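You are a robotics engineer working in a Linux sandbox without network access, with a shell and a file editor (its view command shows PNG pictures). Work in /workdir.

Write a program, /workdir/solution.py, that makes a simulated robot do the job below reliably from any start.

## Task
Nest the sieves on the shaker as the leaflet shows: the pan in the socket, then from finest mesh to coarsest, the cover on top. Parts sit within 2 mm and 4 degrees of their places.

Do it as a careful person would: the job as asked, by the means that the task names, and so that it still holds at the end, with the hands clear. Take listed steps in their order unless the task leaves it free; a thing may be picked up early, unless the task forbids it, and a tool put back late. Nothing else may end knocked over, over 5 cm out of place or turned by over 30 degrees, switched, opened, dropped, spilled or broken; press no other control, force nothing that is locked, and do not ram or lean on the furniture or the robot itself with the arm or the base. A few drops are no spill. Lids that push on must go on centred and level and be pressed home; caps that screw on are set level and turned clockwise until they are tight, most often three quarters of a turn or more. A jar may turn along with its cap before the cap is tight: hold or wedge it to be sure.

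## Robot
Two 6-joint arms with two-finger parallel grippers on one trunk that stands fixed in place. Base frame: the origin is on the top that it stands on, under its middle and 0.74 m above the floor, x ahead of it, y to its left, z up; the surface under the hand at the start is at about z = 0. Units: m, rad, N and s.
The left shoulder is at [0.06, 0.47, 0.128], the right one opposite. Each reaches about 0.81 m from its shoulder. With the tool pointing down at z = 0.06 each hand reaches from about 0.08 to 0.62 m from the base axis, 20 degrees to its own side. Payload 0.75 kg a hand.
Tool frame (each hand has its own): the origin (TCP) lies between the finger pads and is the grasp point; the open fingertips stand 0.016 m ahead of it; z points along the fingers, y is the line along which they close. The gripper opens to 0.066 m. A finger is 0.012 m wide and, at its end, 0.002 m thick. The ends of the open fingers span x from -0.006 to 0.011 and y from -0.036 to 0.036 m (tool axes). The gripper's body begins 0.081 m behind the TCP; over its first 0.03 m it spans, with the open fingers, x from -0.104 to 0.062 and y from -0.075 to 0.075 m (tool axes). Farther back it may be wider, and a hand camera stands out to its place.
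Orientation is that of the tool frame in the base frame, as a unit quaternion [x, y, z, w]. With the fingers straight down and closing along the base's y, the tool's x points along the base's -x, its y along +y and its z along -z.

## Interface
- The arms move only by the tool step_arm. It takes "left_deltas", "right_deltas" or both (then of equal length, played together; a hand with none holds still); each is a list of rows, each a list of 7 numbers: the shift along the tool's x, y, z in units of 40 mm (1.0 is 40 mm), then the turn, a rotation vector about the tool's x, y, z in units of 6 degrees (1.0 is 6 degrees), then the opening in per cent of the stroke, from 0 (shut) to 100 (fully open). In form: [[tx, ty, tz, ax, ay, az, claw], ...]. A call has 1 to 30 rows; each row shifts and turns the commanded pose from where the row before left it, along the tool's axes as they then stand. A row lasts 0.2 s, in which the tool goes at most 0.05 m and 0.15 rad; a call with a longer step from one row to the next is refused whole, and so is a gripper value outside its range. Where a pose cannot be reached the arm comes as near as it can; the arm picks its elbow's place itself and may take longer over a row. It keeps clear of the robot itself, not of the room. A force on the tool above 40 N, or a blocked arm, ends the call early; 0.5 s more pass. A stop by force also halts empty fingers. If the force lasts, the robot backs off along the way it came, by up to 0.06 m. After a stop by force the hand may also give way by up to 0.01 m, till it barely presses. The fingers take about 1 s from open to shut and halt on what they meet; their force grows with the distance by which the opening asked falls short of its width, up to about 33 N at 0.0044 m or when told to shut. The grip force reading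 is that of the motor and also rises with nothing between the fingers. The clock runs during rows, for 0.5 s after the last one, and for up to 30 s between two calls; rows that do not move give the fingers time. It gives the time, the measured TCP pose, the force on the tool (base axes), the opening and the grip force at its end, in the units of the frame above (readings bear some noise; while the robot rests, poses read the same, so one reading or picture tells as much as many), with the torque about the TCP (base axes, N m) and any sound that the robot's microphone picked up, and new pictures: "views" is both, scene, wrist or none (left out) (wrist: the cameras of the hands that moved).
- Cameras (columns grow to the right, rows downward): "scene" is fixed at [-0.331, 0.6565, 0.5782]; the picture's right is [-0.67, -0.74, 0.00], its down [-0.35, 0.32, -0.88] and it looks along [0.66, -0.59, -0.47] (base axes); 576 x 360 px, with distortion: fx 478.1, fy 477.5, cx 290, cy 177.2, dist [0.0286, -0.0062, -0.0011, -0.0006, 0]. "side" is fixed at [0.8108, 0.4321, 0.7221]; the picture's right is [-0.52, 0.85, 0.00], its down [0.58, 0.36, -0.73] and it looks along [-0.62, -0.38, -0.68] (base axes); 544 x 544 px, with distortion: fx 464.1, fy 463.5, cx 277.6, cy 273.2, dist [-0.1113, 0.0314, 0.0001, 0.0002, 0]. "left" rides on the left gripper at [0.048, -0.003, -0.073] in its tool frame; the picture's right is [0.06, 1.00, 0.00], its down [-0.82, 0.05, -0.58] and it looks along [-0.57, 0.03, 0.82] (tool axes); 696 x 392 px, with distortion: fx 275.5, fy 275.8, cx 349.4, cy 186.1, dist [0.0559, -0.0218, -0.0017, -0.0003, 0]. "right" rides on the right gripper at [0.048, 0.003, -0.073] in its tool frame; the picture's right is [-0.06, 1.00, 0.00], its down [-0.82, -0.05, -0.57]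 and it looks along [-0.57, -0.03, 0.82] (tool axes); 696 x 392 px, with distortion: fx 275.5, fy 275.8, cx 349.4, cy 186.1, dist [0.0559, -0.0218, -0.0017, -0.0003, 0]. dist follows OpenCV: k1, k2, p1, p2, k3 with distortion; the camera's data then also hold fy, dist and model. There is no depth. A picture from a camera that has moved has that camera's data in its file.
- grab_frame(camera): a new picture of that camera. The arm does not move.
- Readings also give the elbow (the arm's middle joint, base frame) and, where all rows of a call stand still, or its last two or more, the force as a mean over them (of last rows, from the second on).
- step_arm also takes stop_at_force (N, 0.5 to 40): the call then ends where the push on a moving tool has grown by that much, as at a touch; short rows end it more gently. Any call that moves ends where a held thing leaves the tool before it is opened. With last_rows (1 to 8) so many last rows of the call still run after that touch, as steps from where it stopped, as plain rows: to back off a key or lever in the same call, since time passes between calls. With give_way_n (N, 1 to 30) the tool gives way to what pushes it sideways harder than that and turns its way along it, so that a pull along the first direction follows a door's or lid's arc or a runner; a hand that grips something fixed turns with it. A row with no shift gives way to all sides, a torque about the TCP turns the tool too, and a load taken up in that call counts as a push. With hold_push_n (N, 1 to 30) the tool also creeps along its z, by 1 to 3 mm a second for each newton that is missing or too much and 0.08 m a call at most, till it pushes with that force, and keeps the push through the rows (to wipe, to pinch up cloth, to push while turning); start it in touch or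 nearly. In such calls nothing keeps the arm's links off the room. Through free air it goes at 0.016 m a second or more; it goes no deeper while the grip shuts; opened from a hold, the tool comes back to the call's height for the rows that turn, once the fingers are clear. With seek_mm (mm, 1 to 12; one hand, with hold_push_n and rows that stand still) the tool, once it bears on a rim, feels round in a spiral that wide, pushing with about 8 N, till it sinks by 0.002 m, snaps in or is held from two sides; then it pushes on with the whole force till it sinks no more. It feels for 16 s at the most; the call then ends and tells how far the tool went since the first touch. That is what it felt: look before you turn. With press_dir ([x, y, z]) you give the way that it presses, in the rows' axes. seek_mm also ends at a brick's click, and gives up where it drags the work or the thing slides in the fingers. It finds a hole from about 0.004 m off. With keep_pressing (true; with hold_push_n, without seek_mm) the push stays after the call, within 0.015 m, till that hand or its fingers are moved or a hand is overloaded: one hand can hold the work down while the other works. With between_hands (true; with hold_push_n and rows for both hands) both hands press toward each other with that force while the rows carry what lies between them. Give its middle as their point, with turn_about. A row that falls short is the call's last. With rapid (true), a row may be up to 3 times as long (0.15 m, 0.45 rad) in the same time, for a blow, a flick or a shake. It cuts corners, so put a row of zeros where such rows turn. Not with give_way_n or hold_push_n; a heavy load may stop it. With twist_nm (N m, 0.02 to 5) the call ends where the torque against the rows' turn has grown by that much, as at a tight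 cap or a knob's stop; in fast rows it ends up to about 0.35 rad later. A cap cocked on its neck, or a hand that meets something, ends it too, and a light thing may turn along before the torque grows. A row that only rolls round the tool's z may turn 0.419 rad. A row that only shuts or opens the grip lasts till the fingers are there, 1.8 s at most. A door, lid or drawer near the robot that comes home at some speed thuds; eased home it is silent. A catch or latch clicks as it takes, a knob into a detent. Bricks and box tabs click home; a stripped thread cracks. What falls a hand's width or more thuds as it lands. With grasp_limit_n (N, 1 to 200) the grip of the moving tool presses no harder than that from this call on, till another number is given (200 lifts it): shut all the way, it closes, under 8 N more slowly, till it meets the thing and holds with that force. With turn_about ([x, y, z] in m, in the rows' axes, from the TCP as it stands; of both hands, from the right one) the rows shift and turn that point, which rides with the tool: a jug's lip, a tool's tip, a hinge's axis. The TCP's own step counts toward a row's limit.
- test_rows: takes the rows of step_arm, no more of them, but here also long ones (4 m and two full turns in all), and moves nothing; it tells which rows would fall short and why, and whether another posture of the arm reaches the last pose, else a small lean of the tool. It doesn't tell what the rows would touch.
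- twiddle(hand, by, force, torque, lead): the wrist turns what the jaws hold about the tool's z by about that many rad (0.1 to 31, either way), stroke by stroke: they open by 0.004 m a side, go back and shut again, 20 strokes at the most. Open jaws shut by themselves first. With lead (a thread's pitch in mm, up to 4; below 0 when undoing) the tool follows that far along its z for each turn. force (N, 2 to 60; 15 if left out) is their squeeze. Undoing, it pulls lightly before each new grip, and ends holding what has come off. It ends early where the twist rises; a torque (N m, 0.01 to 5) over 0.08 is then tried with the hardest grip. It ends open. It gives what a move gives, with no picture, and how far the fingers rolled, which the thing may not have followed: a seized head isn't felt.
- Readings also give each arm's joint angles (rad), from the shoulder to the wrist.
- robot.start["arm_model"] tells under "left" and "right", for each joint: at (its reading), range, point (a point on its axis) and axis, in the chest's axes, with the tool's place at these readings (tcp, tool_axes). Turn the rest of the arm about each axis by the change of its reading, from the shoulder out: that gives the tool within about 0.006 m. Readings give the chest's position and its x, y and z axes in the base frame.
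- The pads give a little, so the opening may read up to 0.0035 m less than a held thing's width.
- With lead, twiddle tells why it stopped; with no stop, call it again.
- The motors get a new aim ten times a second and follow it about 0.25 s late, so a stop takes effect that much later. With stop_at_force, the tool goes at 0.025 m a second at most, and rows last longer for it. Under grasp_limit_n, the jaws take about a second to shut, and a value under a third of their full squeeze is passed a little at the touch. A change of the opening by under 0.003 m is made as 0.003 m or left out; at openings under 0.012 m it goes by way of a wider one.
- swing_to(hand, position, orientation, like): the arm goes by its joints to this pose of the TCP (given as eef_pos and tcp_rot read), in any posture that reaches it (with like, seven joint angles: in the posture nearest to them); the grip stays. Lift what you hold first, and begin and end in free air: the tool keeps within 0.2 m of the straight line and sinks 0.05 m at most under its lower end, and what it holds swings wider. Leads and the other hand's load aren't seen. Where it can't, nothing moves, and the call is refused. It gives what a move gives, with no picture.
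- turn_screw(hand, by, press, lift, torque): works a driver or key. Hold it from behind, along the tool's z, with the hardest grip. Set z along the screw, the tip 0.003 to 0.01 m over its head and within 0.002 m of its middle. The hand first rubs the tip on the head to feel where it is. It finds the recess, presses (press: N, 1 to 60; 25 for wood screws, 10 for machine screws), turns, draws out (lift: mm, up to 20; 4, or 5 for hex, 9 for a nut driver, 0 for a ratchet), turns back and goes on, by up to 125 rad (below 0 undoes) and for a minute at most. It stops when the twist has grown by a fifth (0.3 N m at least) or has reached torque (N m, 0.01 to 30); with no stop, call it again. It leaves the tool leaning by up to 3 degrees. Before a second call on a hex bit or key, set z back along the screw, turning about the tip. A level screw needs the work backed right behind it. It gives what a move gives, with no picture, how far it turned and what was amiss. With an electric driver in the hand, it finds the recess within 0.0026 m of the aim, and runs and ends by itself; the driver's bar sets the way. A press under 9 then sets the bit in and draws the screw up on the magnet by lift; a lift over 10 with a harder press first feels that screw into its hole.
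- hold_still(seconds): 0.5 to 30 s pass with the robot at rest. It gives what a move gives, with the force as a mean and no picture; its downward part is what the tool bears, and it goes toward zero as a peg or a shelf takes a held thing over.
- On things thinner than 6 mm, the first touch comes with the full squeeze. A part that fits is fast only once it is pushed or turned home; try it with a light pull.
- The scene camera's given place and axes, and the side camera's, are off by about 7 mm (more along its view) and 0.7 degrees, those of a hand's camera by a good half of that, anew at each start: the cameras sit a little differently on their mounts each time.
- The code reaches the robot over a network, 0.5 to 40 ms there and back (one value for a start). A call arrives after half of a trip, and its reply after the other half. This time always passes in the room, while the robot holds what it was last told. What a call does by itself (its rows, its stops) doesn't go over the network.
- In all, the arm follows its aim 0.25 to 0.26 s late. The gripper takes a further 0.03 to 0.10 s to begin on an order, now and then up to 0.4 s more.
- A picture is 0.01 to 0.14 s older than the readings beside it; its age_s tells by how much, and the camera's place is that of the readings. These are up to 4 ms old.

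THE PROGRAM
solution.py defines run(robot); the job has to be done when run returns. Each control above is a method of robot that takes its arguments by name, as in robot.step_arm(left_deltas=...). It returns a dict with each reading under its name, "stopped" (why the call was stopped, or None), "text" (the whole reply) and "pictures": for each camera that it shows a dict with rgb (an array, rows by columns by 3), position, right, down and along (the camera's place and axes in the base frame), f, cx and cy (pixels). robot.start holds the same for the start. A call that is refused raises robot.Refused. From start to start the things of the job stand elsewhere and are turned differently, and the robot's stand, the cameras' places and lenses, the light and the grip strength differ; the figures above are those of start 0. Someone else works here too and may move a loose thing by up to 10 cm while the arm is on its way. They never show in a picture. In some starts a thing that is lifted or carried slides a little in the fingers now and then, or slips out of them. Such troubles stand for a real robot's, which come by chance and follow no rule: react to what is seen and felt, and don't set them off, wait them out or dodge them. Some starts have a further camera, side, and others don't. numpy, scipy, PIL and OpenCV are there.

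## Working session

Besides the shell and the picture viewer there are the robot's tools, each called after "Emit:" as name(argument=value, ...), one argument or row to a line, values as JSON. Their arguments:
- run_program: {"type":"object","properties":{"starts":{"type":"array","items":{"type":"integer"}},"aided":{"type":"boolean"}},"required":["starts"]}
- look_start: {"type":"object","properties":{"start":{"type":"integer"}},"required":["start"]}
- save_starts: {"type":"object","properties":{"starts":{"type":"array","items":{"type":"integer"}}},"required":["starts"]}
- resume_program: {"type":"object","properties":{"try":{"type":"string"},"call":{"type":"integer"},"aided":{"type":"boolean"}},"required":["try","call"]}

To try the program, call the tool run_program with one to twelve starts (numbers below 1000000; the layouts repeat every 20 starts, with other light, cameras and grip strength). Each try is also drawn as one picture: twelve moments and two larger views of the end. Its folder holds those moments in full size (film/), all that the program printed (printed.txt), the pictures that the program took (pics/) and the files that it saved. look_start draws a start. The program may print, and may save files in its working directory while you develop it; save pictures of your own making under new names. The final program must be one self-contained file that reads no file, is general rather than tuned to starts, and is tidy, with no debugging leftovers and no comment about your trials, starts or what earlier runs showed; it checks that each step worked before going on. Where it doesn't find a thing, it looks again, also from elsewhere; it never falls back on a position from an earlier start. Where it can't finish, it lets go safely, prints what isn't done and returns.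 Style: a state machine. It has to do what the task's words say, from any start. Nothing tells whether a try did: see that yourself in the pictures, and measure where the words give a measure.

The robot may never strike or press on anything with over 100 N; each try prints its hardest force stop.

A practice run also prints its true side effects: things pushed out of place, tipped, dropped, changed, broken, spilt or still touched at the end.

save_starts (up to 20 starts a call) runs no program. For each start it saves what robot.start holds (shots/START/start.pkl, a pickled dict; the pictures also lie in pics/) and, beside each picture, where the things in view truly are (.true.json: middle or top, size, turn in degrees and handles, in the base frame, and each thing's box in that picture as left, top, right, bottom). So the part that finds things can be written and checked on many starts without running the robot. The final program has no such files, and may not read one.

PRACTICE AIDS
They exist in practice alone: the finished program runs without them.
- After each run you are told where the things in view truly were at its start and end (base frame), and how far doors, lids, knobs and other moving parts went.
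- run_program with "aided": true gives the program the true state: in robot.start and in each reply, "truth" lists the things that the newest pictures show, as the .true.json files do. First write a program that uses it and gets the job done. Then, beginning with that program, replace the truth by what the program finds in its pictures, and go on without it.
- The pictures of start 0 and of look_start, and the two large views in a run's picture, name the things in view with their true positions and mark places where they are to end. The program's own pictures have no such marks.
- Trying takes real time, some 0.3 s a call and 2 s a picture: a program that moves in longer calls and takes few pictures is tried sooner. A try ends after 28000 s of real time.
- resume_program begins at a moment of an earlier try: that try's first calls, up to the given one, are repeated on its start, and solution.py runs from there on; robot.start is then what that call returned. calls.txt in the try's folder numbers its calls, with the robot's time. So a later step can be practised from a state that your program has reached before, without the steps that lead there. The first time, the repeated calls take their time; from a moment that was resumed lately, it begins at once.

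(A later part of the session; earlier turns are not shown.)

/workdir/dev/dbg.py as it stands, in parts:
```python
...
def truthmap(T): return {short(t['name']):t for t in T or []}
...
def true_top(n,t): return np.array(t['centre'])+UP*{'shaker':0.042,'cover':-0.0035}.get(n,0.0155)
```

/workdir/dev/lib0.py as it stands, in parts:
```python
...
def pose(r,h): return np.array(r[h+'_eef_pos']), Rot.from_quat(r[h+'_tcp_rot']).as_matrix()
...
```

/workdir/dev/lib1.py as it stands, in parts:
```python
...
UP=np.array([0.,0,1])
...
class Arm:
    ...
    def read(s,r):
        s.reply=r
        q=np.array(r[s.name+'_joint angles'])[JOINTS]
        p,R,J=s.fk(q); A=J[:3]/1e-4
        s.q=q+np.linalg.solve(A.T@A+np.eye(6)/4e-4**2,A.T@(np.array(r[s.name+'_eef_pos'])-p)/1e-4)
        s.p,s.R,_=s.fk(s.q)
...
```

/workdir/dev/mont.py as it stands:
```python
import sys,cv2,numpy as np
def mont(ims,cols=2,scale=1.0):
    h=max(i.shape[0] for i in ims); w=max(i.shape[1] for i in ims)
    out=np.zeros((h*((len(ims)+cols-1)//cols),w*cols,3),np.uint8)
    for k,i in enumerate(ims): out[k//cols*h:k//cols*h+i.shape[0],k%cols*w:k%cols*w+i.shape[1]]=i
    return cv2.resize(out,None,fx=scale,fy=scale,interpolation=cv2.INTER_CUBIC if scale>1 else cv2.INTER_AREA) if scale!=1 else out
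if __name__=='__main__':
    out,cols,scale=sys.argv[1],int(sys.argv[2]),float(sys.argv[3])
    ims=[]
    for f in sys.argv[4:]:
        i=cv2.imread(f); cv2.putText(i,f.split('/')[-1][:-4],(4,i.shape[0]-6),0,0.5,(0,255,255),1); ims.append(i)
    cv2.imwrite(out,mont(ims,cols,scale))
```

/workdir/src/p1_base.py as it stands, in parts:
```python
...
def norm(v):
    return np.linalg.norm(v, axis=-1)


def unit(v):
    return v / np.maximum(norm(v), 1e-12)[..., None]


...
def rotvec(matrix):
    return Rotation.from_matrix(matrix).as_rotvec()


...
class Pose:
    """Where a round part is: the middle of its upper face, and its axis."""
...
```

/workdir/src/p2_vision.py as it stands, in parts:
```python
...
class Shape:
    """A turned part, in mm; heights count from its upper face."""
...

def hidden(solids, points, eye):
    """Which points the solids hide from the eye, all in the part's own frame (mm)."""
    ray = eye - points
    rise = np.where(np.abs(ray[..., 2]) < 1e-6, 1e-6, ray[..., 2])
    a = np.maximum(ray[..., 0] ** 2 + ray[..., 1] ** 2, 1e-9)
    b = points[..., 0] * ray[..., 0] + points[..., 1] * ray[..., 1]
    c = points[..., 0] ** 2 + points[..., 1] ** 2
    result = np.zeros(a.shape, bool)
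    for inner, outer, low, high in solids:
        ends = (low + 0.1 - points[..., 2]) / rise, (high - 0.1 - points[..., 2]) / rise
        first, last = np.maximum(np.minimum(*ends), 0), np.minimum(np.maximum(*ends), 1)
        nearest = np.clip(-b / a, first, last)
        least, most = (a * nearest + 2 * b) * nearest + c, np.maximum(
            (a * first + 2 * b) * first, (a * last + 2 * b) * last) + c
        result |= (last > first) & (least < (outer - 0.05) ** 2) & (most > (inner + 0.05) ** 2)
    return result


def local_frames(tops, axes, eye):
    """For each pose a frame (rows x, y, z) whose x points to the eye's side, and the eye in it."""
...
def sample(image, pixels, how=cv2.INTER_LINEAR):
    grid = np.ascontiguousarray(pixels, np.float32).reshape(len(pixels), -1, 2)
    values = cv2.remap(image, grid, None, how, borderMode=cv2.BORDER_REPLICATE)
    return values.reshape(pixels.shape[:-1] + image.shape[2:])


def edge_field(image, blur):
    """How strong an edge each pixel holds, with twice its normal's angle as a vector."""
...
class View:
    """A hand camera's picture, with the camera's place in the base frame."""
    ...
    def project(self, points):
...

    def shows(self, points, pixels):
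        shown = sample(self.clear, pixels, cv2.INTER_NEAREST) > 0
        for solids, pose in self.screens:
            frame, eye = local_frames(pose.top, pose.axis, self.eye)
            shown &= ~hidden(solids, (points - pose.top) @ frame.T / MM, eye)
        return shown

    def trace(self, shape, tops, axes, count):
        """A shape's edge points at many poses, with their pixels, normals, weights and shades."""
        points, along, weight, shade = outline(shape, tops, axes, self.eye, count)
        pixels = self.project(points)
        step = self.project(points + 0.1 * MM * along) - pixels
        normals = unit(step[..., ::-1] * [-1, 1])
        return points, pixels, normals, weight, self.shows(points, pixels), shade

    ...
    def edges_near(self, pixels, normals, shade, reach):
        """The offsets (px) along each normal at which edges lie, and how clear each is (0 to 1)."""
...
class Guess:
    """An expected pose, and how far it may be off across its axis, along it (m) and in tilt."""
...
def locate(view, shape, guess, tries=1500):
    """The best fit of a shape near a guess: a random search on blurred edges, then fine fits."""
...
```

```bash
cd /workdir; python3 - <<'E'
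import re
s=open('src/p2_vision.py').read()
a=s.index('SIEVE = '); b=s.index('def hidden')
s=s[:a]+'''SIEVE = Shape(edges=((29, 0, 1, 0), (26.7, 0, 0.6, 0), (22.6, -21.5, 0.6, 1), (29, -24, 0.8, 0)),
              walls=((29, -24, 0),),
              solids=((26.7, 29, -24, 0),))
PAN = Shape(edges=((29, 0, 1, 0), (26.7, 0, 0.6, 0), (26.2, -29, 0.4, 0), (29, -31, 0.5, 0)),
            walls=((29, -31, 0),),
            solids=((26.7, 29, -31, 0),))
COVER = Shape(edges=((29, 0, 1, 0), (8.4, 17, 0.8, 0), (9, 0, 1, -1)),
              walls=((9, 0, 16),),
              solids=((0, 29, -3, 0), (0, 9, 0, 16)))
SOCKET = Shape(edges=((36, 0, 1, 0), (31.2, 0, 1, 0), (29.7, -2, 0.5, 0), (36, -10, 0.6, 0), (55, -10, 0.6, 0)),
               walls=(),
               solids=((29.7, 36, -10, -2), (31.2, 36, -2, 0)))

# The edges of one open finger in the tool frame (mm): back of the pad, tip, outer flank.
FINGER_EDGES = (((-1.4, 33, 15), (-10.5, 33, -40), 16),
                ((-0.5, 33, 16), (7.5, 33, 16), 6),
                ((10.1, 35, 13), (20.5, 48, -30), 16))
FINGER_OUTLINE = ((-13, 33, -55), (-1.3, 33, 16), (9.4, 34, 16), (20.5, 48, -30), (26, 62, -45), (28, 75, -55))
FULL_OPENING = 66 * MM


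'''+s[b:]
s=s.replace('''    def shows(self, points''','''    def mask_fingers(self, origin, axes, opening):
        """Leaves out what lies behind the fingers."""
        corners = np.array(FINGER_OUTLINE) * MM - [0, (FULL_OPENING - opening) / 2, 0]
        height, width = self.clear.shape
        for side in (-1, 1):
            rim = self.project(origin + corners * [1, side, 1] @ axes.T)
            rim = np.vstack([rim, [width * (0.5 + side), 2 * height], [rim[0, 0], 2 * height]]).astype(np.int32)
            cv2.fillPoly(self.clear, [rim], 0)
            cv2.polylines(self.clear, [rim], True, 0, 4)

    def shows(self, points''')
s+='''
def camera_shift(shots):
    """How far a hand's camera truly sits from its stated place (tool axes), from its open fingers."""
    picture, origin, axes = shots[0]
    view = View(dict(picture, rgb=np.mean([shot[0]["rgb"] for shot in shots], 0)))
    view.eye, view.axes = axes.T @ (view.eye - origin), view.axes @ axes
    lines = [(np.multiply(a, [1, side, 1]) * MM, np.multiply(b, [1, side, 1]) * MM, count)
             for a, b, count in FINGER_EDGES for side in (-1, 1)]
    points = np.vstack([np.linspace(a, b, count) for a, b, count in lines])
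    along = np.vstack([np.tile(unit(b - a), (count, 1)) for a, b, count in lines])
    normals = unit((view.project(points + 0.1 * MM * along) - view.project(points))[:, ::-1] * [-1, 1])
    twice = np.stack([normals[:, 0] ** 2 - normals[:, 1] ** 2, 2 * normals[:, 0] * normals[:, 1]], -1)
    grid = np.stack(np.meshgrid(np.arange(-10, 11), np.arange(-7, 8), np.arange(-14, 15)), -1).reshape(-1, 3) * MM
    found = sample(edge_field(view.image, 2.0), view.project(points - grid[:, None]))
    shift = grid[(found * twice).sum((1, 2)).argmax()]
    for width in (3.0, 2.0, 1.5, 1.5):
        pixels = view.project(points - shift)
        slopes = ((view.project(points - shift - MM * np.eye(3)[:, None]) - pixels) * normals).sum(2).T
        where, clear = view.edges_near(pixels, normals, np.zeros(len(points)), 7)
        pull = clear ** 2 * np.exp(-0.5 * (where / width) ** 2)
        shift = shift + MM * np.linalg.solve((slopes.T * pull.sum(1)) @ slopes + 0.1 * np.eye(3),
                                             slopes.T @ (pull * where).sum(1))
    return shift

'''
open('src/p2_vision.py','w').write(s)
E
cat >> dev/dbg.py <<'E'
def tool(l,h): return np.array(l[h+'_eef_pos']),Rotation.from_quat(l[h+'_tcp_rot']).as_matrix()
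def load(d):
    L=pickle.load(open(d+'/log.pkl','rb')); sh={}
    for h in('left','right'):
        sh[h]=camera_shift([(l['pictures'][h],*tool(l,h)) for l in L if l['tag']=='start' or (l['tag']=='survey' and l['hand']==h)])
    out=[]
    for l in L[1:]:
        h=l['hand']; p,R=tool(l,h); v=View(l['pictures'][h],R@sh[h]); v.mask_fingers(p,R,l[h+'_opening']); out.append((l,v))
    return out,sh
E
cat > dev/t2.py <<'E'
exec(open('/workdir/dev/dbg.py').read())
ims=[]
for s in (2,6,9,13,16,18):
    D,sh=load(f'runs/007_start{s}'); print(s,{h:x*1000 for h,x in sh.items()})
    for l,v in D:
        p,R=tool(l,l['hand'])
        if s==2: print(l['hand'],R.T@(l['pictures'][l['hand']]['position']-p)*1000,np.degrees(rotvec(v.axes@R)))
    for l,v in D[1:4:2]:
        im=(255*(v.image[...,::-1]/255)**.6).astype(np.uint8).copy(); im[v.clear==0,2]=150; ims.append(im)
cv2.imwrite('tmp/a.png',mont(ims,3,0.8))
E
python3 dev/t2.py
```

```text
2 {'left': array([ 2.3 , -1.33, -3.25]), 'right': array([ 0.24, -1.2 ,  0.1 ])}
left [ 48.48  -1.71 -72.9 ] [ 28.1   26.48 -83.62]
left [ 48.62  -1.31 -73.48] [ 28.05  26.48 -83.67]
right [ 48.96   3.47 -71.69] [ 26.83  28.49 -90.22]
right [ 49.13   3.36 -71.83] [ 27.    28.57 -90.19]
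right [ 49.18   3.85 -72.21] [ 26.81  28.53 -90.19]
right [ 49.08   3.48 -71.87] [ 26.94  28.61 -90.19]
right [ 49.43   3.48 -72.09] [ 26.82  28.63 -90.23]
right [ 49.16   3.59 -72.11] [ 26.86  28.53 -90.2 ]
right [ 48.9    3.38 -72.24] [ 26.93  28.58 -90.21]
right [ 49.04   3.6  -72.16] [ 26.88  28.5  -90.2 ]
right [ 49.03   3.59 -72.13] [ 26.88  28.54 -90.27]
right [ 49.28   3.38 -71.94] [ 26.79  28.58 -90.21]
right [ 49.25   3.78 -71.67] [ 26.97  28.61 -90.22]
left [ 48.19  -1.93 -73.2 ] [ 28.1   26.39 -83.6 ]
left [ 48.63  -2.03 -73.15] [ 28.11  26.48 -83.63]
left [ 48.29  -1.99 -73.26] [ 28.08  26.47 -83.6 ]
left [ 48.86  -2.18 -73.24] [ 28.12  26.4  -83.73]
left [ 48.8   -1.94 -73.2 ] [ 28.1   26.48 -83.65]
left [ 48.59  -1.86 -73.06] [ 28.08  26.45 -83.7 ]
left [ 48.77  -1.93 -73.36] [ 28.03  26.45 -83.73]
6 {'left': array([2.63, 4.01, 6.8 ]), 'right': array([-3.  , -2.26, -2.11])}
9 {'left': array([2.19, 0.12, 5.82]), 'right': array([-3.89,  0.39,  1.42])}
13 {'left': array([-2.99,  0.91,  3.97]), 'right': array([ 2.24,  2.85, -4.17])}
16 {'left': array([ 2.66, -4.24,  0.11]), 'right': array([-5.4 , -1.74,  1.93])}
18 {'left': array([ 1.31, -0.82,  5.81]), 'right': array([-0.03,  1.36, -4.53])}
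```

View /workdir/tmp/a.png

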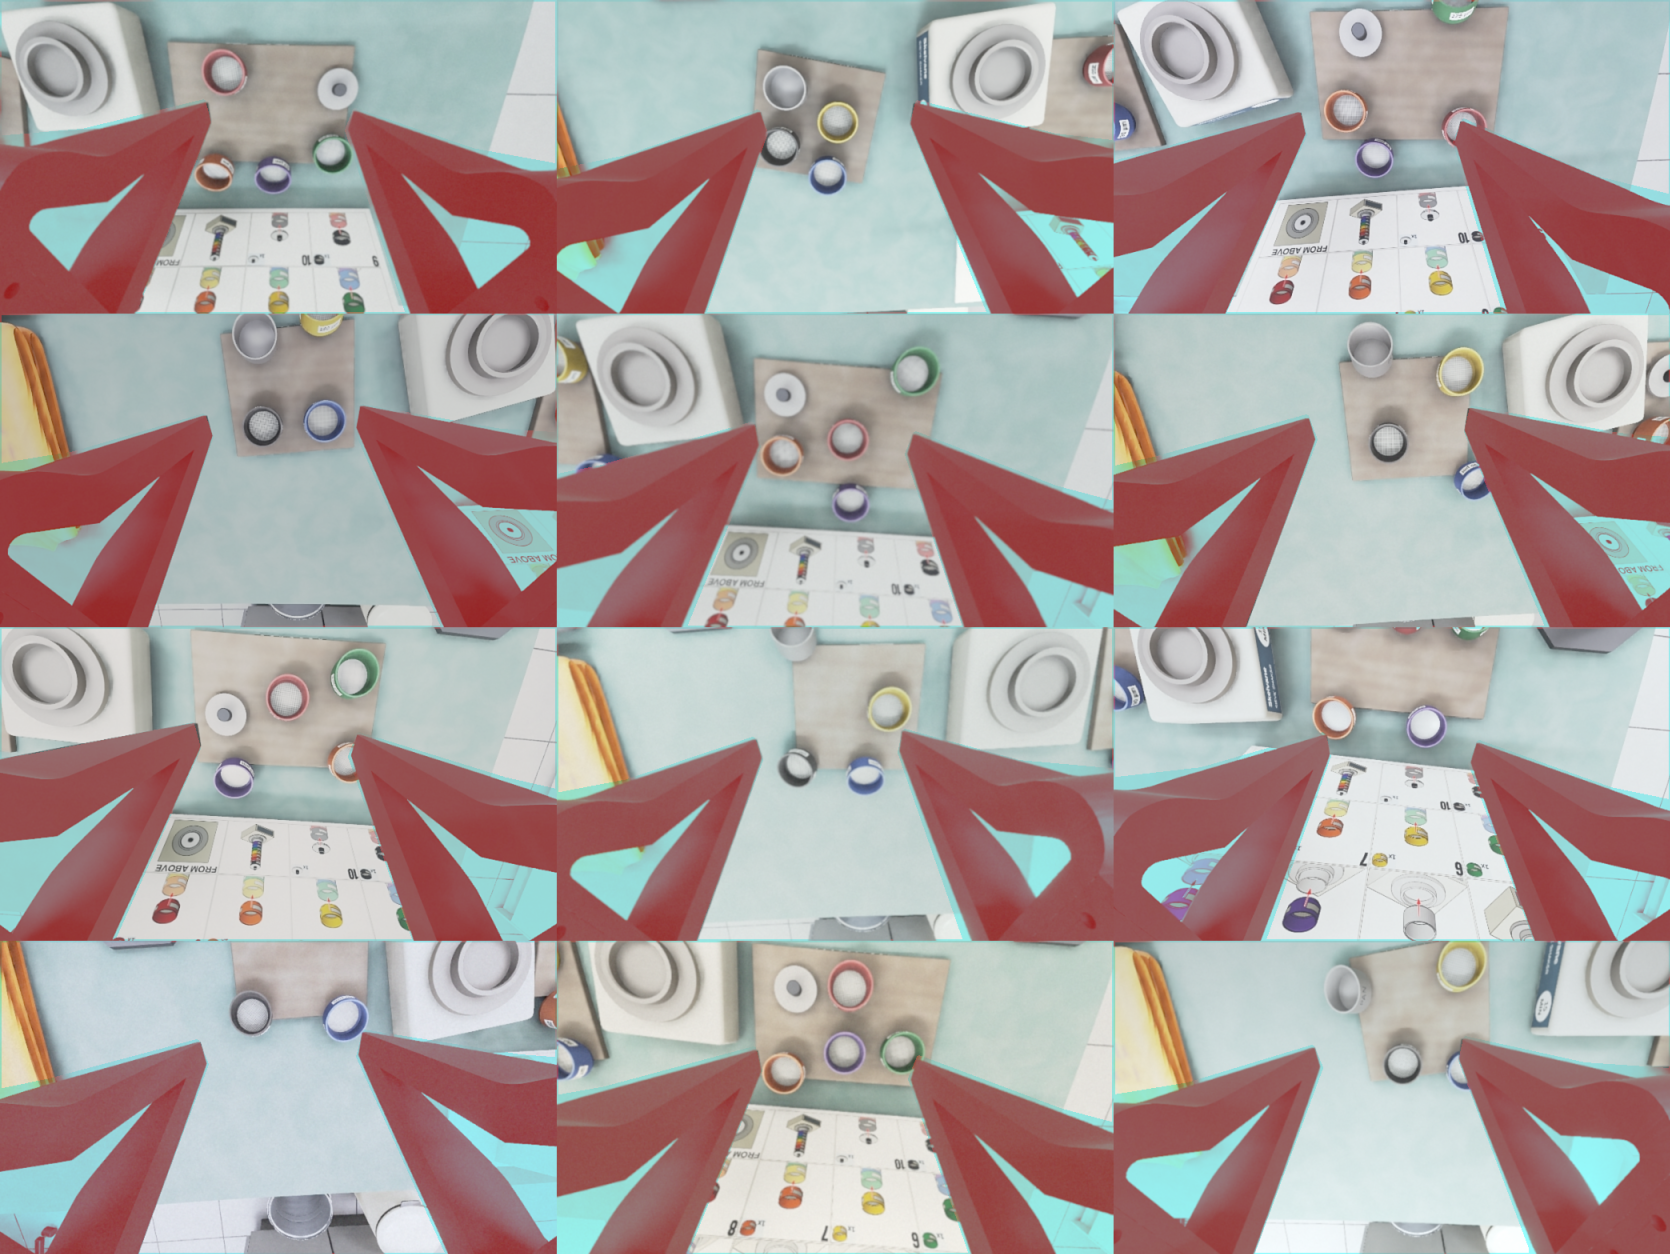

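```bash
cd /workdir; cat > src/p3_find.py <<'E'

# ---------------------------------------------------------------- finding things

WORK_AREA = (-0.02, 0.60), (-0.60, 0.52)


def round_spots(view, height, radii, count):
    """The places at a height where the picture shows most of a ring between two radii (mm)."""
    cell = 1.5 * MM
    xs, ys = (np.arange(low, high, cell) for low, high in WORK_AREA)
    grid = np.stack(np.broadcast_arrays(xs[None], ys[:, None], height), -1)
    pixels = view.project(grid)
    shown = view.shows(grid, pixels) & (norm(grid - view.eye) < 0.55)
    edges = edge_field(sample(cv2.GaussianBlur(view.image, (0, 0), 0.6), pixels), 1.0) * shown[..., None]
    span = np.arange(-radii[1] - 3, radii[1] + 3.1, cell / MM)
    dx, dy = np.meshgrid(span - span.mean(), span - span.mean())
    reach = np.maximum(np.hypot(dx, dy), 1)
    band = np.clip(np.minimum(reach - radii[0], radii[1] - reach) / 3 + 0.5, 0, 1)
    band /= band.sum() * reach ** 2
    score = sum(cv2.filter2D(edges[..., i], -1, kernel)
                for i, kernel in enumerate((band * (dx * dx - dy * dy), band * 2 * dx * dy)))
    peaks = (score == cv2.dilate(score, np.ones((19, 19)))) & (score > 0.1)
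    return grid[peaks][np.argsort(-score[peaks])[:count]]


def tints(view, pose):
    """The median colours of a part's rim, of its inner wall and of the floor inside it."""
    frame, eye = local_frames(pose.top, pose.axis, view.eye)
    angle = np.linspace(0, 2 * np.pi, 40, endpoint=False)
    ring = np.stack([np.cos(angle), np.sin(angle), 0 * angle], -1)
    colours = []
    for circles in (((27.8, 0),), ((26, -5), (26, -10), (26, -15), (29.5, -3), (29.5, -20)),
                    ((10, -21.5), (15, -21.5), (19, -21.5))):
        local = np.vstack([radius * ring + height * UP for radius, height in circles])
        points = pose.top + MM * local @ frame
        pixels = view.project(points)
        use = view.shows(points, pixels) & ~hidden(SIEVE.solids, local, eye)
        colours.append(np.median(sample(view.image, pixels)[use], 0) if use.sum() > 3 else np.full(3, np.nan))
    return colours

E
cat > dev/t3.py <<'E'
exec(open('/workdir/dev/dbg.py').read())
ims=[];rec=[]
for s in (2,6,9,13,16,18):
    D,sh=load(f'runs/007_start{s}')
    for l,v in D:
        if l['tag']!='survey': continue
        T=truthmap(l['truth']); t0=time.time(); im=(255*(v.image[...,::-1]/255)**.7).astype(np.uint8).copy()
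        for c in round_spots(v,0.038,(21,33),9):
            fits={n:locate(v,S,Guess(Pose(c-UP*dz,UP),0.007,0.012,tl*DEG),600) for n,S,dz,tl in(('s',SIEVE,0,13),('p',PAN,0,13),('c',COVER,0.018,5))}
            k=max(fits,key=lambda n:fits[n].worth); f=fits[k]
            n=min(T,key=lambda n:norm((true_top(n,T[n])-f.pose.top)[:2])+('board' in n)); e=(f.pose.top-true_top(n,T[n]))*1000
            ok=norm(e[:2])<32
            rec.append((s,n if ok else '-',k,{a:round(b.match,2) for a,b in fits.items()},f.shown,e,tints(v,f.pose),T[n]['tilt'],np.degrees(np.arccos(f.pose.axis[2]))))
            if f.match>.3:
                for p,w in zip(*[x[0] for x in v.trace({'s':SIEVE,'p':PAN,'c':COVER}[k],f.pose.top[None],f.pose.axis[None],24)[1:4:2]]):
                    if w: cv2.circle(im,(int(p[0]*8),int(p[1]*8)),5,(255,0,255),-1,cv2.LINE_AA,3)
            cv2.putText(im,f'{k}{f.match:.2f}',tuple((v.project(c)+[-20,42]).astype(int)),0,0.45,(0,255,255) if ok else (0,0,255),1)
        ims.append(im)
print(time.time()-t0)
cv2.imwrite('tmp/a.png',mont(ims[:12],3)); cv2.imwrite('tmp/b.png',mont(ims[12:],3)); pickle.dump(rec,open('tmp/rec.pkl','wb'))
for r in sorted(rec,key=lambda r:(r[1],r[0])):
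    if r[1]!='-' or max(r[3].values())>0.42: print(r[0],r[1],r[2],*r[3].values(),'%.2f'%r[4],r[5].round(),*[x.round() for x in r[6]],r[7],round(r[8]))
E
python3 dev/t3.py
```

```text
1.360558032989502
2 - c 0.38 0.35 0.43 1.00 [61. 43. -9.] [173. 176. 174.] [115. 119. 122.] [153. 154. 152.] 16 3
2 - s 0.69 0.64 0.38 0.39 [  6. -45.  19.] [189. 126. 127.] [93. 52. 53.] [179. 163. 164.] 0 3
2 - p 0.42 0.45 0.23 1.00 [-40. -69. -46.] [139. 151. 146.] [140. 143. 140.] [213. 215. 210.] 0 21
6 - p 0.53 0.56 0.56 0.56 [ -54. -111. -103.] [124. 126. 122.] [155. 154. 146.] [128. 130. 131.] 0 23
6 - c 0.31 0.35 0.44 1.00 [105. -12. -15.] [225. 227. 232.] [156. 158. 166.] [212. 211. 216.] 0 6
6 - p 0.54 0.59 0.56 1.00 [ -52. -135. -117.] [128. 128. 120.] [135. 134. 125.] [117. 119. 118.] 0 19
6 - c 0.6 0.54 0.59 0.37 [32. 58. -4.] [55. 58. 92.] [105. 102. 110.] [40. 49. 92.] 0 3
6 - c 0.36 0.38 0.43 1.00 [  28.  -25. -135.] [203. 204. 208.] [203. 206. 209.] [186. 191. 193.] 0 2
6 - p 0.5 0.67 0.22 1.00 [-122. -234.   18.] [23. 26. 27.] [71. 85. 89.] [nan nan nan] 0 44
6 - s 0.67 0.44 0.38 1.00 [  17. -282.    5.] [126.  68.  26.] [123.  60.  23.] [nan nan nan] 0 42
6 - s 0.54 0.51 0.4 0.17 [ 21. -36.  13.] [nan nan nan] [92. 84. 80.] [nan nan nan] 0 13
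9 - p 0.6 0.66 0.62 0.28 [-11.  36.  21.] [171. 163. 111.] [93. 82. 37.] [117. 107.  91.] 0 13
9 - c 0.42 0.45 0.49 1.00 [158. -60.  -6.] [110. 111. 102.] [124. 124. 110.] [105. 106.  95.] 0 5
9 - p 0.24 0.43 0.21 1.00 [ 62. -52. -28.] [59. 74. 74.] [166. 167. 166.] [nan nan nan] 0 41
9 - c 0.66 0.66 0.75 0.15 [-2. 33. 11.] [176. 170. 107.] [90. 83. 54.] [127. 127. 117.] 0 1
9 - c 0.77 0.61 0.77 0.38 [  2. -38.  11.] [191. 190. 188.] [185. 184. 179.] [194. 194. 193.] 0 5
9 - p 0.41 0.43 0.15 0.79 [-14.  45.  -1.] [111. 138. 135.] [119. 139. 137.] [149. 176. 172.] 18 10
13 - p 0.5 0.64 0.57 0.84 [114. -85.  -5.] [106. 109.  99.] [122. 127. 119.] [101. 105. 100.] 15 34
13 - c 0.33 0.34 0.43 1.00 [ -93.   33. -123.] [203. 201. 198.] [151. 154. 148.] [192. 184. 181.] 0 6
13 - p 0.56 0.76 0.57 1.00 [118. -85. -20.] [81. 83. 74.] [108. 110. 102.] [ 97. 101.  96.] 15 30
13 - c 0.48 0.49 0.49 1.00 [  23. -193. -136.] [180. 171. 164.] [165. 148. 129.] [158. 157. 151.] 0 5
13 - s 0.51 0.5 0.25 1.00 [ -77. -231.   18.] [72. 89. 91.] [125. 158. 156.] [nan nan nan] 18 41
13 - p 0.41 0.55 0.42 0.40 [-151. -253.   20.] [ 87.  95. 100.] [70. 76. 81.] [nan nan nan] 18 19
13 - p 0.43 0.46 0.26 1.00 [ 41. -51.   6.] [ 96. 108.  98.] [139. 167. 164.] [nan nan nan] 0 37
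13 - p 0.47 0.51 0.16 0.83 [ -33. -214.   23.] [102.  96.  88.] [147. 176. 173.] [nan nan nan] 17 41
16 - s 0.52 0.47 0.46 0.34 [ 7. 37.  3.] [66. 56. 31.] [126. 114. 106.] [114.  91.  38.] 0 4
16 - s 0.6 0.59 0.41 0.55 [-29.  73. -39.] [109. 115. 118.] [106. 119. 118.] [nan nan nan] 0 42
16 - p 0.44 0.45 0.38 0.43 [ 38. 111.   8.] [45. 50. 52.] [ 90.  94. 100.] [77. 78. 84.] 0 22
16 - c 0.39 0.47 0.54 0.97 [  26.  -92. -123.] [198. 193. 132.] [199. 199. 159.] [187. 154. 121.] 0 11
16 - p 0.45 0.63 0.4 0.37 [ -64. -296.   20.] [71. 72. 82.] [57. 59. 69.] [nan nan nan] 0 19
16 - s 0.44 0.44 0.37 0.33 [ 17. -37.  20.] [113. 106. 106.] [160. 151. 148.] [72. 68. 71.] 0 8
16 - s 0.75 0.52 0.62 0.12 [ 10. -34.  24.] [nan nan nan] [108.  55.  44.] [nan nan nan] 15 13
16 - p 0.49 0.58 0.37 1.00 [322.   1.  18.] [48. 48. 52.] [68. 68. 77.] [nan nan nan] 23 29
18 - p 0.54 0.53 0.48 1.00 [103. -78. -20.] [108. 106.  89.] [118. 117. 103.] [114. 113.  99.] 0 31
18 - c 0.46 0.48 0.73 0.16 [-11.  35.  -3.] [107.  87.  34.] [95. 82. 69.] [137. 138. 124.] 0 2
18 - s 0.58 0.56 0.43 0.50 [-14.  35.  22.] [141. 159. 183.] [59. 63. 91.] [182. 184. 175.] 0 3
18 - p 0.49 0.5 0.25 1.00 [-168. -202.   12.] [44. 53. 53.] [ 97. 122. 120.] [nan nan nan] 21 41
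18 - s 0.58 0.46 0.26 0.72 [ -49. -242.   -1.] [167. 106.  45.] [158. 106.  46.] [nan nan nan] 21 32
18 - p 0.36 0.47 0.26 1.00 [ -27. -241.   -3.] [170. 104.  41.] [151. 115.  48.] [nan nan nan] 21 33
2 black s 0.69 0.65 0.46 1.00 [  7. -12.  -3.] [94. 95. 95.] [31. 31. 31.] [200. 205. 205.] 0 2
2 black s 0.68 0.64 0.44 1.00 [  5. -11.   1.] [103. 103. 104.] [31. 31. 31.] [200. 205. 206.] 0 1
2 black p 0.68 0.71 0.56 0.84 [  7. -14. -14.] [62. 63. 65.] [31. 31. 31.] [163. 169. 168.] 0 3
6 black s 0.76 0.72 0.65 1.00 [ 1.  4. -9.] [89. 86. 89.] [31. 30. 32.] [161. 164. 167.] 0 1
6 black s 0.77 0.74 0.67 1.00 [  3.   7. -16.] [64. 62. 66.] [44. 43. 46.] [128. 130. 132.] 0 5
9 black s 0.72 0.7 0.44 1.00 [  4. -12. -10.] [96. 94. 95.] [30. 30. 29.] [188. 191. 190.] 0 2
9 black s 0.72 0.63 0.36 1.00 [  2. -11.  -8.] [64. 63. 62.] [33. 33. 32.] [187. 189. 189.] 0 5
9 black s 0.71 0.7 0.57 1.00 [  1. -10.  -9.] [94. 91. 91.] [48. 47. 46.] [162. 164. 163.] 0 3
13 black s 0.71 0.6 0.43 1.00 [ 6.  6. -7.] [113. 119. 119.] [48. 50. 49.] [180. 188. 185.] 17 18
13 black s 0.67 0.59 0.47 1.00 [  6.   3. -12.] [91. 99. 97.] [55. 57. 56.] [175. 182. 180.] 17 15
16 black s 0.76 0.75 0.59 1.00 [ 11.   5. -14.] [86. 84. 91.] [57. 56. 63.] [166. 168. 178.] 0 7
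16 black s 0.81 0.77 0.59 1.00 [11.  1. -8.] [115. 115. 122.] [68. 65. 72.] [164. 166. 177.] 0 3
18 black s 0.7 0.64 0.36 1.00 [-10.  14.  -9.] [74. 77. 76.] [38. 40. 38.] [193. 201. 203.] 0 2
18 black p 0.7 0.73 0.57 1.00 [ -2.  16. -27.] [63. 65. 65.] [59. 61. 61.] [178. 185. 185.] 0 2
2 blue s 0.69 0.63 0.4 1.00 [ 10. -12.  -7.] [111. 134. 171.] [33. 41. 69.] [232. 235. 234.] 0 3
2 blue s 0.68 0.59 0.41 1.00 [  7. -11.  -4.] [ 80.  99. 136.] [34. 42. 71.] [230. 234. 234.] 0 5
2 blue s 0.7 0.66 0.54 1.00 [  6. -11.  -9.] [ 93. 113. 147.] [34. 43. 73.] [177. 185. 188.] 0 4
6 blue s 0.88 0.83 0.58 1.00 [ 4.  6. -1.] [123. 137. 174.] [38. 47. 74.] [158. 162. 168.] 0 1
6 blue s 0.91 0.85 0.59 1.00 [ 7. 10. -2.] [105. 120. 159.] [47. 57. 95.] [134. 136. 140.] 0 2
9 blue p 0.56 0.57 0.49 1.00 [ -8. -16.  -8.] [ 60.  76. 105.] [50. 57. 87.] [118. 120. 132.] 14 21
9 blue s 0.76 0.64 0.39 0.65 [ 2. -8. -3.] [124. 144. 177.] [35. 43. 73.] [183. 186. 185.] 14 16
13 blue s 0.65 0.55 0.39 1.00 [ 8. 11. -6.] [122. 141. 172.] [ 52.  68. 116.] [180. 189. 189.] 24 23
13 blue s 0.65 0.61 0.41 1.00 [  9.  11. -15.] [ 92. 112. 151.] [ 47.  63. 107.] [187. 195. 194.] 24 18
16 blue s 0.68 0.59 0.36 0.41 [ 8. 29. 16.] [144. 165. 203.] [43. 54. 88.] [179. 186. 192.] 23 20
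16 blue p 0.69 0.73 0.42 1.00 [15.  5. -3.] [146. 163. 203.] [ 51.  63. 113.] [193. 198. 210.] 23 18
16 blue s 0.87 0.8 0.43 0.99 [16.  1. -9.] [149. 169. 214.] [ 55.  66. 116.] [192. 197. 210.] 23 20
18 blue s 0.68 0.64 0.38 1.00 [-5. 15. -9.] [ 76.  88. 115.] [37. 44. 70.] [181. 190. 196.] 0 4
18 blue c 0.72 0.7 0.76 0.22 [ -3.  20. -11.] [ 99. 119. 156.] [59. 62. 89.] [176. 186. 193.] 0 2
2 cover c 0.53 0.59 0.89 1.00 [-9. 20.  4.] [161. 165. 166.] [170. 174. 175.] [161. 165. 167.] 0 3
2 cover c 0.49 0.57 0.9 1.00 [-9. 13.  5.] [166. 170. 172.] [171. 175. 177.] [159. 163. 168.] 0 2
6 cover c 0.57 0.68 0.93 1.00 [ 4. 13. -3.] [218. 217. 223.] [217. 218. 226.] [203. 204. 213.] 0 3
6 cover c 0.56 0.6 0.93 1.00 [ 5.  1. -3.] [199. 200. 206.] [196. 197. 205.] [183. 184. 194.] 0 3
9 cover c 0.46 0.55 0.85 1.00 [ 0.  7. -2.] [168. 169. 168.] [180. 184. 184.] [170. 173. 174.] 0 2
9 cover c 0.46 0.55 0.86 1.00 [ 2.  8. -2.] [170. 171. 170.] [179. 182. 183.] [166. 169. 171.] 0 2
13 cover c 0.59 0.61 0.92 1.00 [ -2. -13.   3.] [204. 200. 196.] [203. 200. 198.] [196. 193. 192.] 0 1
13 cover c 0.56 0.6 0.92 1.00 [ 1. -9. -0.] [195. 192. 189.] [194. 191. 189.] [184. 182. 181.] 0 1
16 cover c 0.56 0.58 0.92 1.00 [ 13.  -6. -12.] [188. 190. 191.] [186. 190. 193.] [177. 180. 184.] 0 4
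18 cover c 0.47 0.57 0.88 1.00 [ 0.  5. -1.] [174. 170. 161.] [179. 176. 168.] [168. 165. 158.] 0 1
18 cover c 0.48 0.55 0.89 1.00 [ 0.  7. -0.] [199. 194. 184.] [203. 198. 190.] [191. 187. 179.] 0 1
2 green s 0.69 0.61 0.41 1.00 [-5. 24. -9.] [47. 80. 59.] [26. 39. 30.] [178. 184. 184.] 0 4
2 green s 0.67 0.63 0.38 1.00 [-7. 24. -5.] [52. 88. 66.] [26. 40. 32.] [178. 184. 184.] 0 3
2 green s 0.71 0.66 0.5 0.98 [ -7.  18. -10.] [58. 91. 69.] [39. 61. 46.] [159. 166. 169.] 0 5
6 green s 0.78 0.73 0.49 0.97 [-14.   9.   0.] [ 90. 135. 107.] [56. 95. 71.] [111. 115. 120.] 23 24
9 green s 0.68 0.65 0.35 0.69 [ 3.  9. -6.] [63. 94. 71.] [48. 70. 59.] [131. 137. 136.] 0 7
9 green s 0.64 0.62 0.45 1.00 [ 4. 10. -9.] [ 79. 121.  91.] [51. 85. 61.] [149. 154. 155.] 0 6
13 green s 0.85 0.82 0.54 0.87 [  3. -11.  -5.] [122. 163. 133.] [59. 76. 56.] [158. 161. 158.] 0 2
13 green s 0.89 0.84 0.48 1.00 [ 6. -6. -7.] [121. 166. 131.] [62. 94. 71.] [174. 175. 175.] 0 3
16 green s 0.89 0.83 0.47 1.00 [ 17.  -6. -14.] [113. 154. 123.] [52. 85. 62.] [181. 186. 188.] 0 5
18 green s 0.69 0.64 0.4 1.00 [ 4.  4. -6.] [67. 96. 66.] [40. 58. 40.] [174. 173. 165.] 0 4
18 green s 0.81 0.7 0.5 0.90 [ 3.  5. -0.] [113. 152. 109.] [64. 91. 60.] [163. 161. 149.] 0 1
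2 orange s 0.77 0.67 0.48 1.00 [ 0. 25. -6.] [152. 116.  97.] [74. 39. 27.] [129. 126. 122.] 17 19
2 orange s 0.76 0.71 0.45 1.00 [ 2. 20. -5.] [167. 130. 111.] [83. 47. 32.] [174. 173. 176.] 17 19
6 orange s 0.9 0.83 0.44 1.00 [ 6. 22. -4.] [221. 167. 142.] [101.  52.  41.] [191. 190. 198.] 0 4
6 orange s 0.9 0.87 0.57 1.00 [ 7. 10. -6.] [210. 152. 127.] [121.  66.  51.] [152. 151. 158.] 0 2
6 orange s 0.58 0.45 0.41 0.17 [ 22. -22.  -0.] [nan nan nan] [83. 76. 73.] [nan nan nan] 0 16
9 orange s 0.69 0.66 0.42 1.00 [ 0.  4. -4.] [164. 131. 109.] [83. 51. 37.] [183. 181. 182.] 0 1
9 orange s 0.75 0.69 0.5 1.00 [ 2.  6. -4.] [169. 132. 107.] [107.  64.  46.] [149. 148. 147.] 0 1
13 orange s 0.85 0.73 0.59 1.00 [  4. -14.  -3.] [202. 166. 142.] [100.  54.  42.] [212. 208. 206.] 0 2
13 orange s 0.87 0.82 0.59 0.59 [ 7. -9. -6.] [200. 165. 138.] [112.  78.  59.] [168. 164. 159.] 0 1
16 orange s 0.82 0.75 0.38 0.75 [ 15. -11.  -0.] [194. 160. 134.] [115.  58.  41.] [200. 206. 208.] 15 12
16 orange s 0.91 0.85 0.54 0.96 [ 16.  -5. -12.] [207. 163. 133.] [131.  73.  52.] [204. 210. 214.] 15 12
18 orange s 0.79 0.73 0.36 1.00 [ 0.  3. -3.] [173. 137. 107.] [82. 42. 26.] [183. 177. 169.] 0 1
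18 orange s 0.83 0.76 0.51 1.00 [-0.  4. -2.] [198. 156. 117.] [126.  74.  48.] [178. 173. 161.] 0 1
2 pan p 0.81 0.86 0.51 1.00 [  3. -10.   0.] [193. 195. 196.] [76. 78. 78.] [132. 136. 142.] 0 2
2 pan p 0.81 0.86 0.42 1.00 [  3. -10.   1.] [193. 195. 195.] [75. 77. 78.] [132. 136. 142.] 0 2
2 pan p 0.79 0.85 0.5 1.00 [ 3. -9. -3.] [182. 184. 184.] [125. 128. 129.] [126. 131. 137.] 0 8
6 pan p 0.83 0.91 0.46 1.00 [-1. 10. -5.] [174. 173. 176.] [104. 105. 107.] [133. 134. 142.] 0 2
6 pan p 0.76 0.86 0.45 0.85 [ 3. 13. -8.] [155. 156. 159.] [91. 88. 92.] [116. 116. 124.] 0 2
9 pan p 0.72 0.82 0.5 1.00 [ -4. -12.  -4.] [172. 175. 176.] [118. 120. 122.] [128. 127. 129.] 18 5
9 pan p 0.71 0.83 0.37 1.00 [ -5. -10.  -3.] [165. 167. 167.] [120. 121. 123.] [110. 110. 111.] 18 18
13 pan p 0.56 0.63 0.41 1.00 [ -5.   8. -21.] [154. 166. 166.] [138. 146. 146.] [130. 136. 139.] 18 4
16 pan p 0.78 0.88 0.49 1.00 [ 10.   3. -11.] [187. 190. 201.] [132. 129. 139.] [158. 158. 171.] 0 2
18 pan p 0.64 0.7 0.35 1.00 [-13.  10.  -5.] [168. 176. 177.] [111. 113. 114.] [119. 122. 124.] 21 24
18 pan p 0.65 0.73 0.36 1.00 [-7. 12. -5.] [169. 176. 177.] [133. 138. 137.] [134. 138. 139.] 21 24
2 purple s 0.75 0.62 0.46 1.00 [-4. 24. -1.] [104. 103. 132.] [37. 35. 55.] [133. 138. 146.] 16 18
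2 purple s 0.76 0.7 0.46 1.00 [-2. 19. -1.] [113. 110. 146.] [44. 39. 60.] [151. 157. 167.] 16 18
6 purple s 0.85 0.8 0.42 1.00 [ 3. 28.  0.] [153. 146. 193.] [42. 37. 64.] [242. 245. 251.] 3 5
6 purple s 0.85 0.7 0.39 1.00 [ 2. 29.  2.] [154. 147. 195.] [42. 37. 63.] [242. 245. 251.] 3 5
6 purple s 0.88 0.84 0.54 1.00 [ 4. 17. -2.] [135. 127. 174.] [45. 38. 67.] [173. 176. 189.] 3 5
9 purple s 0.69 0.64 0.38 1.00 [1. 2. 3.] [119. 115. 146.] [48. 41. 68.] [150. 153. 156.] 4 4
9 purple s 0.64 0.55 0.4 1.00 [-6.  2. 10.] [114. 112. 140.] [50. 45. 68.] [149. 147. 156.] 4 4
9 purple s 0.68 0.63 0.37 1.00 [2. 4. 3.] [116. 111. 144.] [53. 47. 71.] [165. 168. 173.] 4 4
13 purple s 0.84 0.78 0.61 1.00 [  1. -16.   4.] [159. 153. 180.] [53. 45. 74.] [180. 180. 179.] 15 15
13 purple s 0.87 0.78 0.45 1.00 [  5. -11.   1.] [158. 153. 180.] [55. 47. 77.] [202. 199. 197.] 15 15
16 purple s 0.88 0.8 0.51 1.00 [ 19. -12.  -1.] [144. 134. 174.] [55. 46. 76.] [170. 174. 179.] 15 12
16 purple s 0.92 0.88 0.46 1.00 [ 21.  -4. -10.] [148. 137. 183.] [ 81.  72. 105.] [205. 211. 215.] 15 11
18 purple s 0.77 0.7 0.49 1.00 [ 1.  3. -1.] [135. 119. 140.] [55. 47. 60.] [156. 152. 148.] 0 1
18 purple s 0.88 0.82 0.59 1.00 [ 1.  5. -1.] [151. 131. 161.] [101.  85. 113.] [158. 156. 145.] 0 1
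2 red s 0.78 0.65 0.53 1.00 [-1. 18. -6.] [151. 104. 105.] [72. 38. 40.] [136. 140. 142.] 0 3
2 red s 0.83 0.77 0.49 1.00 [-1. 12. -2.] [166. 107. 109.] [107.  58.  60.] [143. 148. 148.] 0 3
2 red c 0.74 0.71 0.81 0.15 [  7. -18.  -6.] [186. 129. 131.] [94. 49. 48.] [151. 150. 149.] 0 1
6 red s 0.85 0.74 0.35 0.68 [-10.  24.   5.] [190. 133. 140.] [72. 36. 38.] [236. 237. 242.] 0 3
6 red s 0.87 0.84 0.83 0.70 [-9. 12.  4.] [181. 116. 122.] [112.  64.  69.] [157. 158. 165.] 0 3
9 red s 0.64 0.58 0.36 1.00 [ 2.  5. -4.] [128.  82.  82.] [71. 40. 41.] [156. 158. 159.] 0 4
9 red s 0.78 0.73 0.47 1.00 [ 3.  7. -1.] [151.  97.  96.] [114.  66.  67.] [139. 142. 141.] 0 2
13 red s 0.9 0.8 0.61 1.00 [  1. -12.  -3.] [188. 135. 133.] [100.  54.  53.] [169. 169. 167.] 0 2
13 red s 0.92 0.88 0.64 1.00 [ 4. -8. -4.] [187. 128. 127.] [128.  65.  66.] [166. 165. 163.] 0 2
16 red s 0.92 0.86 0.55 1.00 [ 14.  -6. -14.] [182. 123. 126.] [122.  63.  65.] [171. 173. 175.] 0 4
18 red s 0.86 0.82 0.5 1.00 [ 2.  5. -2.] [159. 104.  98.] [109.  64.  59.] [146. 143. 134.] 0 1
18 red s 0.85 0.79 0.51 1.00 [ 2.  6. -1.] [188. 121. 112.] [136.  70.  65.] [177. 173. 163.] 0 0
2 shaker p 0.37 0.41 0.32 1.00 [  3. -16. -43.] [115. 118. 119.] [79. 81. 81.] [144. 147. 149.] 0 23
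2 shaker p 0.41 0.41 0.27 1.00 [  2.   7. -44.] [128. 129. 129.] [147. 149. 149.] [172. 174. 174.] 0 7
6 shaker s 0.44 0.42 0.31 1.00 [ 25. -12. -35.] [121. 118. 121.] [91. 88. 92.] [168. 166. 175.] 0 21
9 shaker p 0.33 0.39 0.28 1.00 [ -6. -14. -42.] [117. 117. 116.] [108. 107. 106.] [161. 162. 161.] 0 19
9 shaker p 0.37 0.41 0.33 1.00 [ -4.  20. -48.] [144. 139. 137.] [127. 123. 122.] [186. 185. 182.] 0 19
16 shaker s 0.48 0.47 0.23 0.57 [  4. -31. -36.] [115. 113. 115.] [102. 101. 101.] [170. 172. 174.] 0 18
16 shaker p 0.4 0.42 0.33 0.98 [  5. -15. -34.] [157. 154. 153.] [121. 119. 119.] [175. 175. 177.] 0 18
16 shaker p 0.44 0.44 0.31 0.87 [  5.  21. -38.] [179. 178. 187.] [118. 115. 121.] [184. 185. 194.] 0 23
18 shaker c 0.45 0.45 0.63 0.20 [  1. -25. -42.] [109. 102.  95.] [137. 132. 123.] [165. 160. 152.] 0 5
18 shaker s 0.37 0.36 0.28 1.00 [-10. -16. -47.] [150. 144. 132.] [176. 169. 157.] [188. 182. 171.] 0 7
2 yellow s 0.83 0.79 0.55 1.00 [  5. -10.  -1.] [205. 195. 133.] [93. 82. 39.] [179. 184. 178.] 0 2
2 yellow s 0.89 0.85 0.56 1.00 [ 5. -9. -3.] [200. 190. 122.] [138. 127.  67.] [144. 149. 147.] 0 2
6 yellow s 0.84 0.75 0.59 1.00 [-3. 12. -5.] [180. 172. 106.] [139. 123.  63.] [113. 112. 111.] 21 22
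6 yellow s 0.64 0.61 0.6 0.51 [11. 11.  0.] [159. 148.  80.] [146. 127.  69.] [155. 144.  91.] 21 18
9 yellow s 0.89 0.83 0.55 0.92 [ -0. -11.  -4.] [204. 196. 135.] [112.  97.  48.] [164. 166. 162.] 0 3
9 yellow s 0.87 0.84 0.52 1.00 [  1. -10.  -4.] [207. 201. 132.] [138. 126.  68.] [166. 168. 165.] 0 2
13 yellow s 0.73 0.61 0.48 0.98 [-1. 10.  2.] [186. 184. 141.] [121. 114.  64.] [171. 178. 171.] 0 1
13 yellow s 0.76 0.73 0.49 1.00 [ 1.  7. -1.] [186. 185. 131.] [155. 150.  95.] [165. 172. 168.] 0 2
16 yellow s 0.89 0.86 0.51 1.00 [ 9.  4. -9.] [202. 195. 139.] [159. 146.  84.] [168. 169. 179.] 0 3
18 yellow p 0.8 0.81 0.5 0.63 [-9. 16.  3.] [184. 181. 127.] [151. 149. 100.] [146. 152. 149.] 0 11
18 yellow s 0.83 0.7 0.34 0.87 [-5. 18.  6.] [189. 188. 127.] [156. 147.  76.] [164. 171. 169.] 0 4
```

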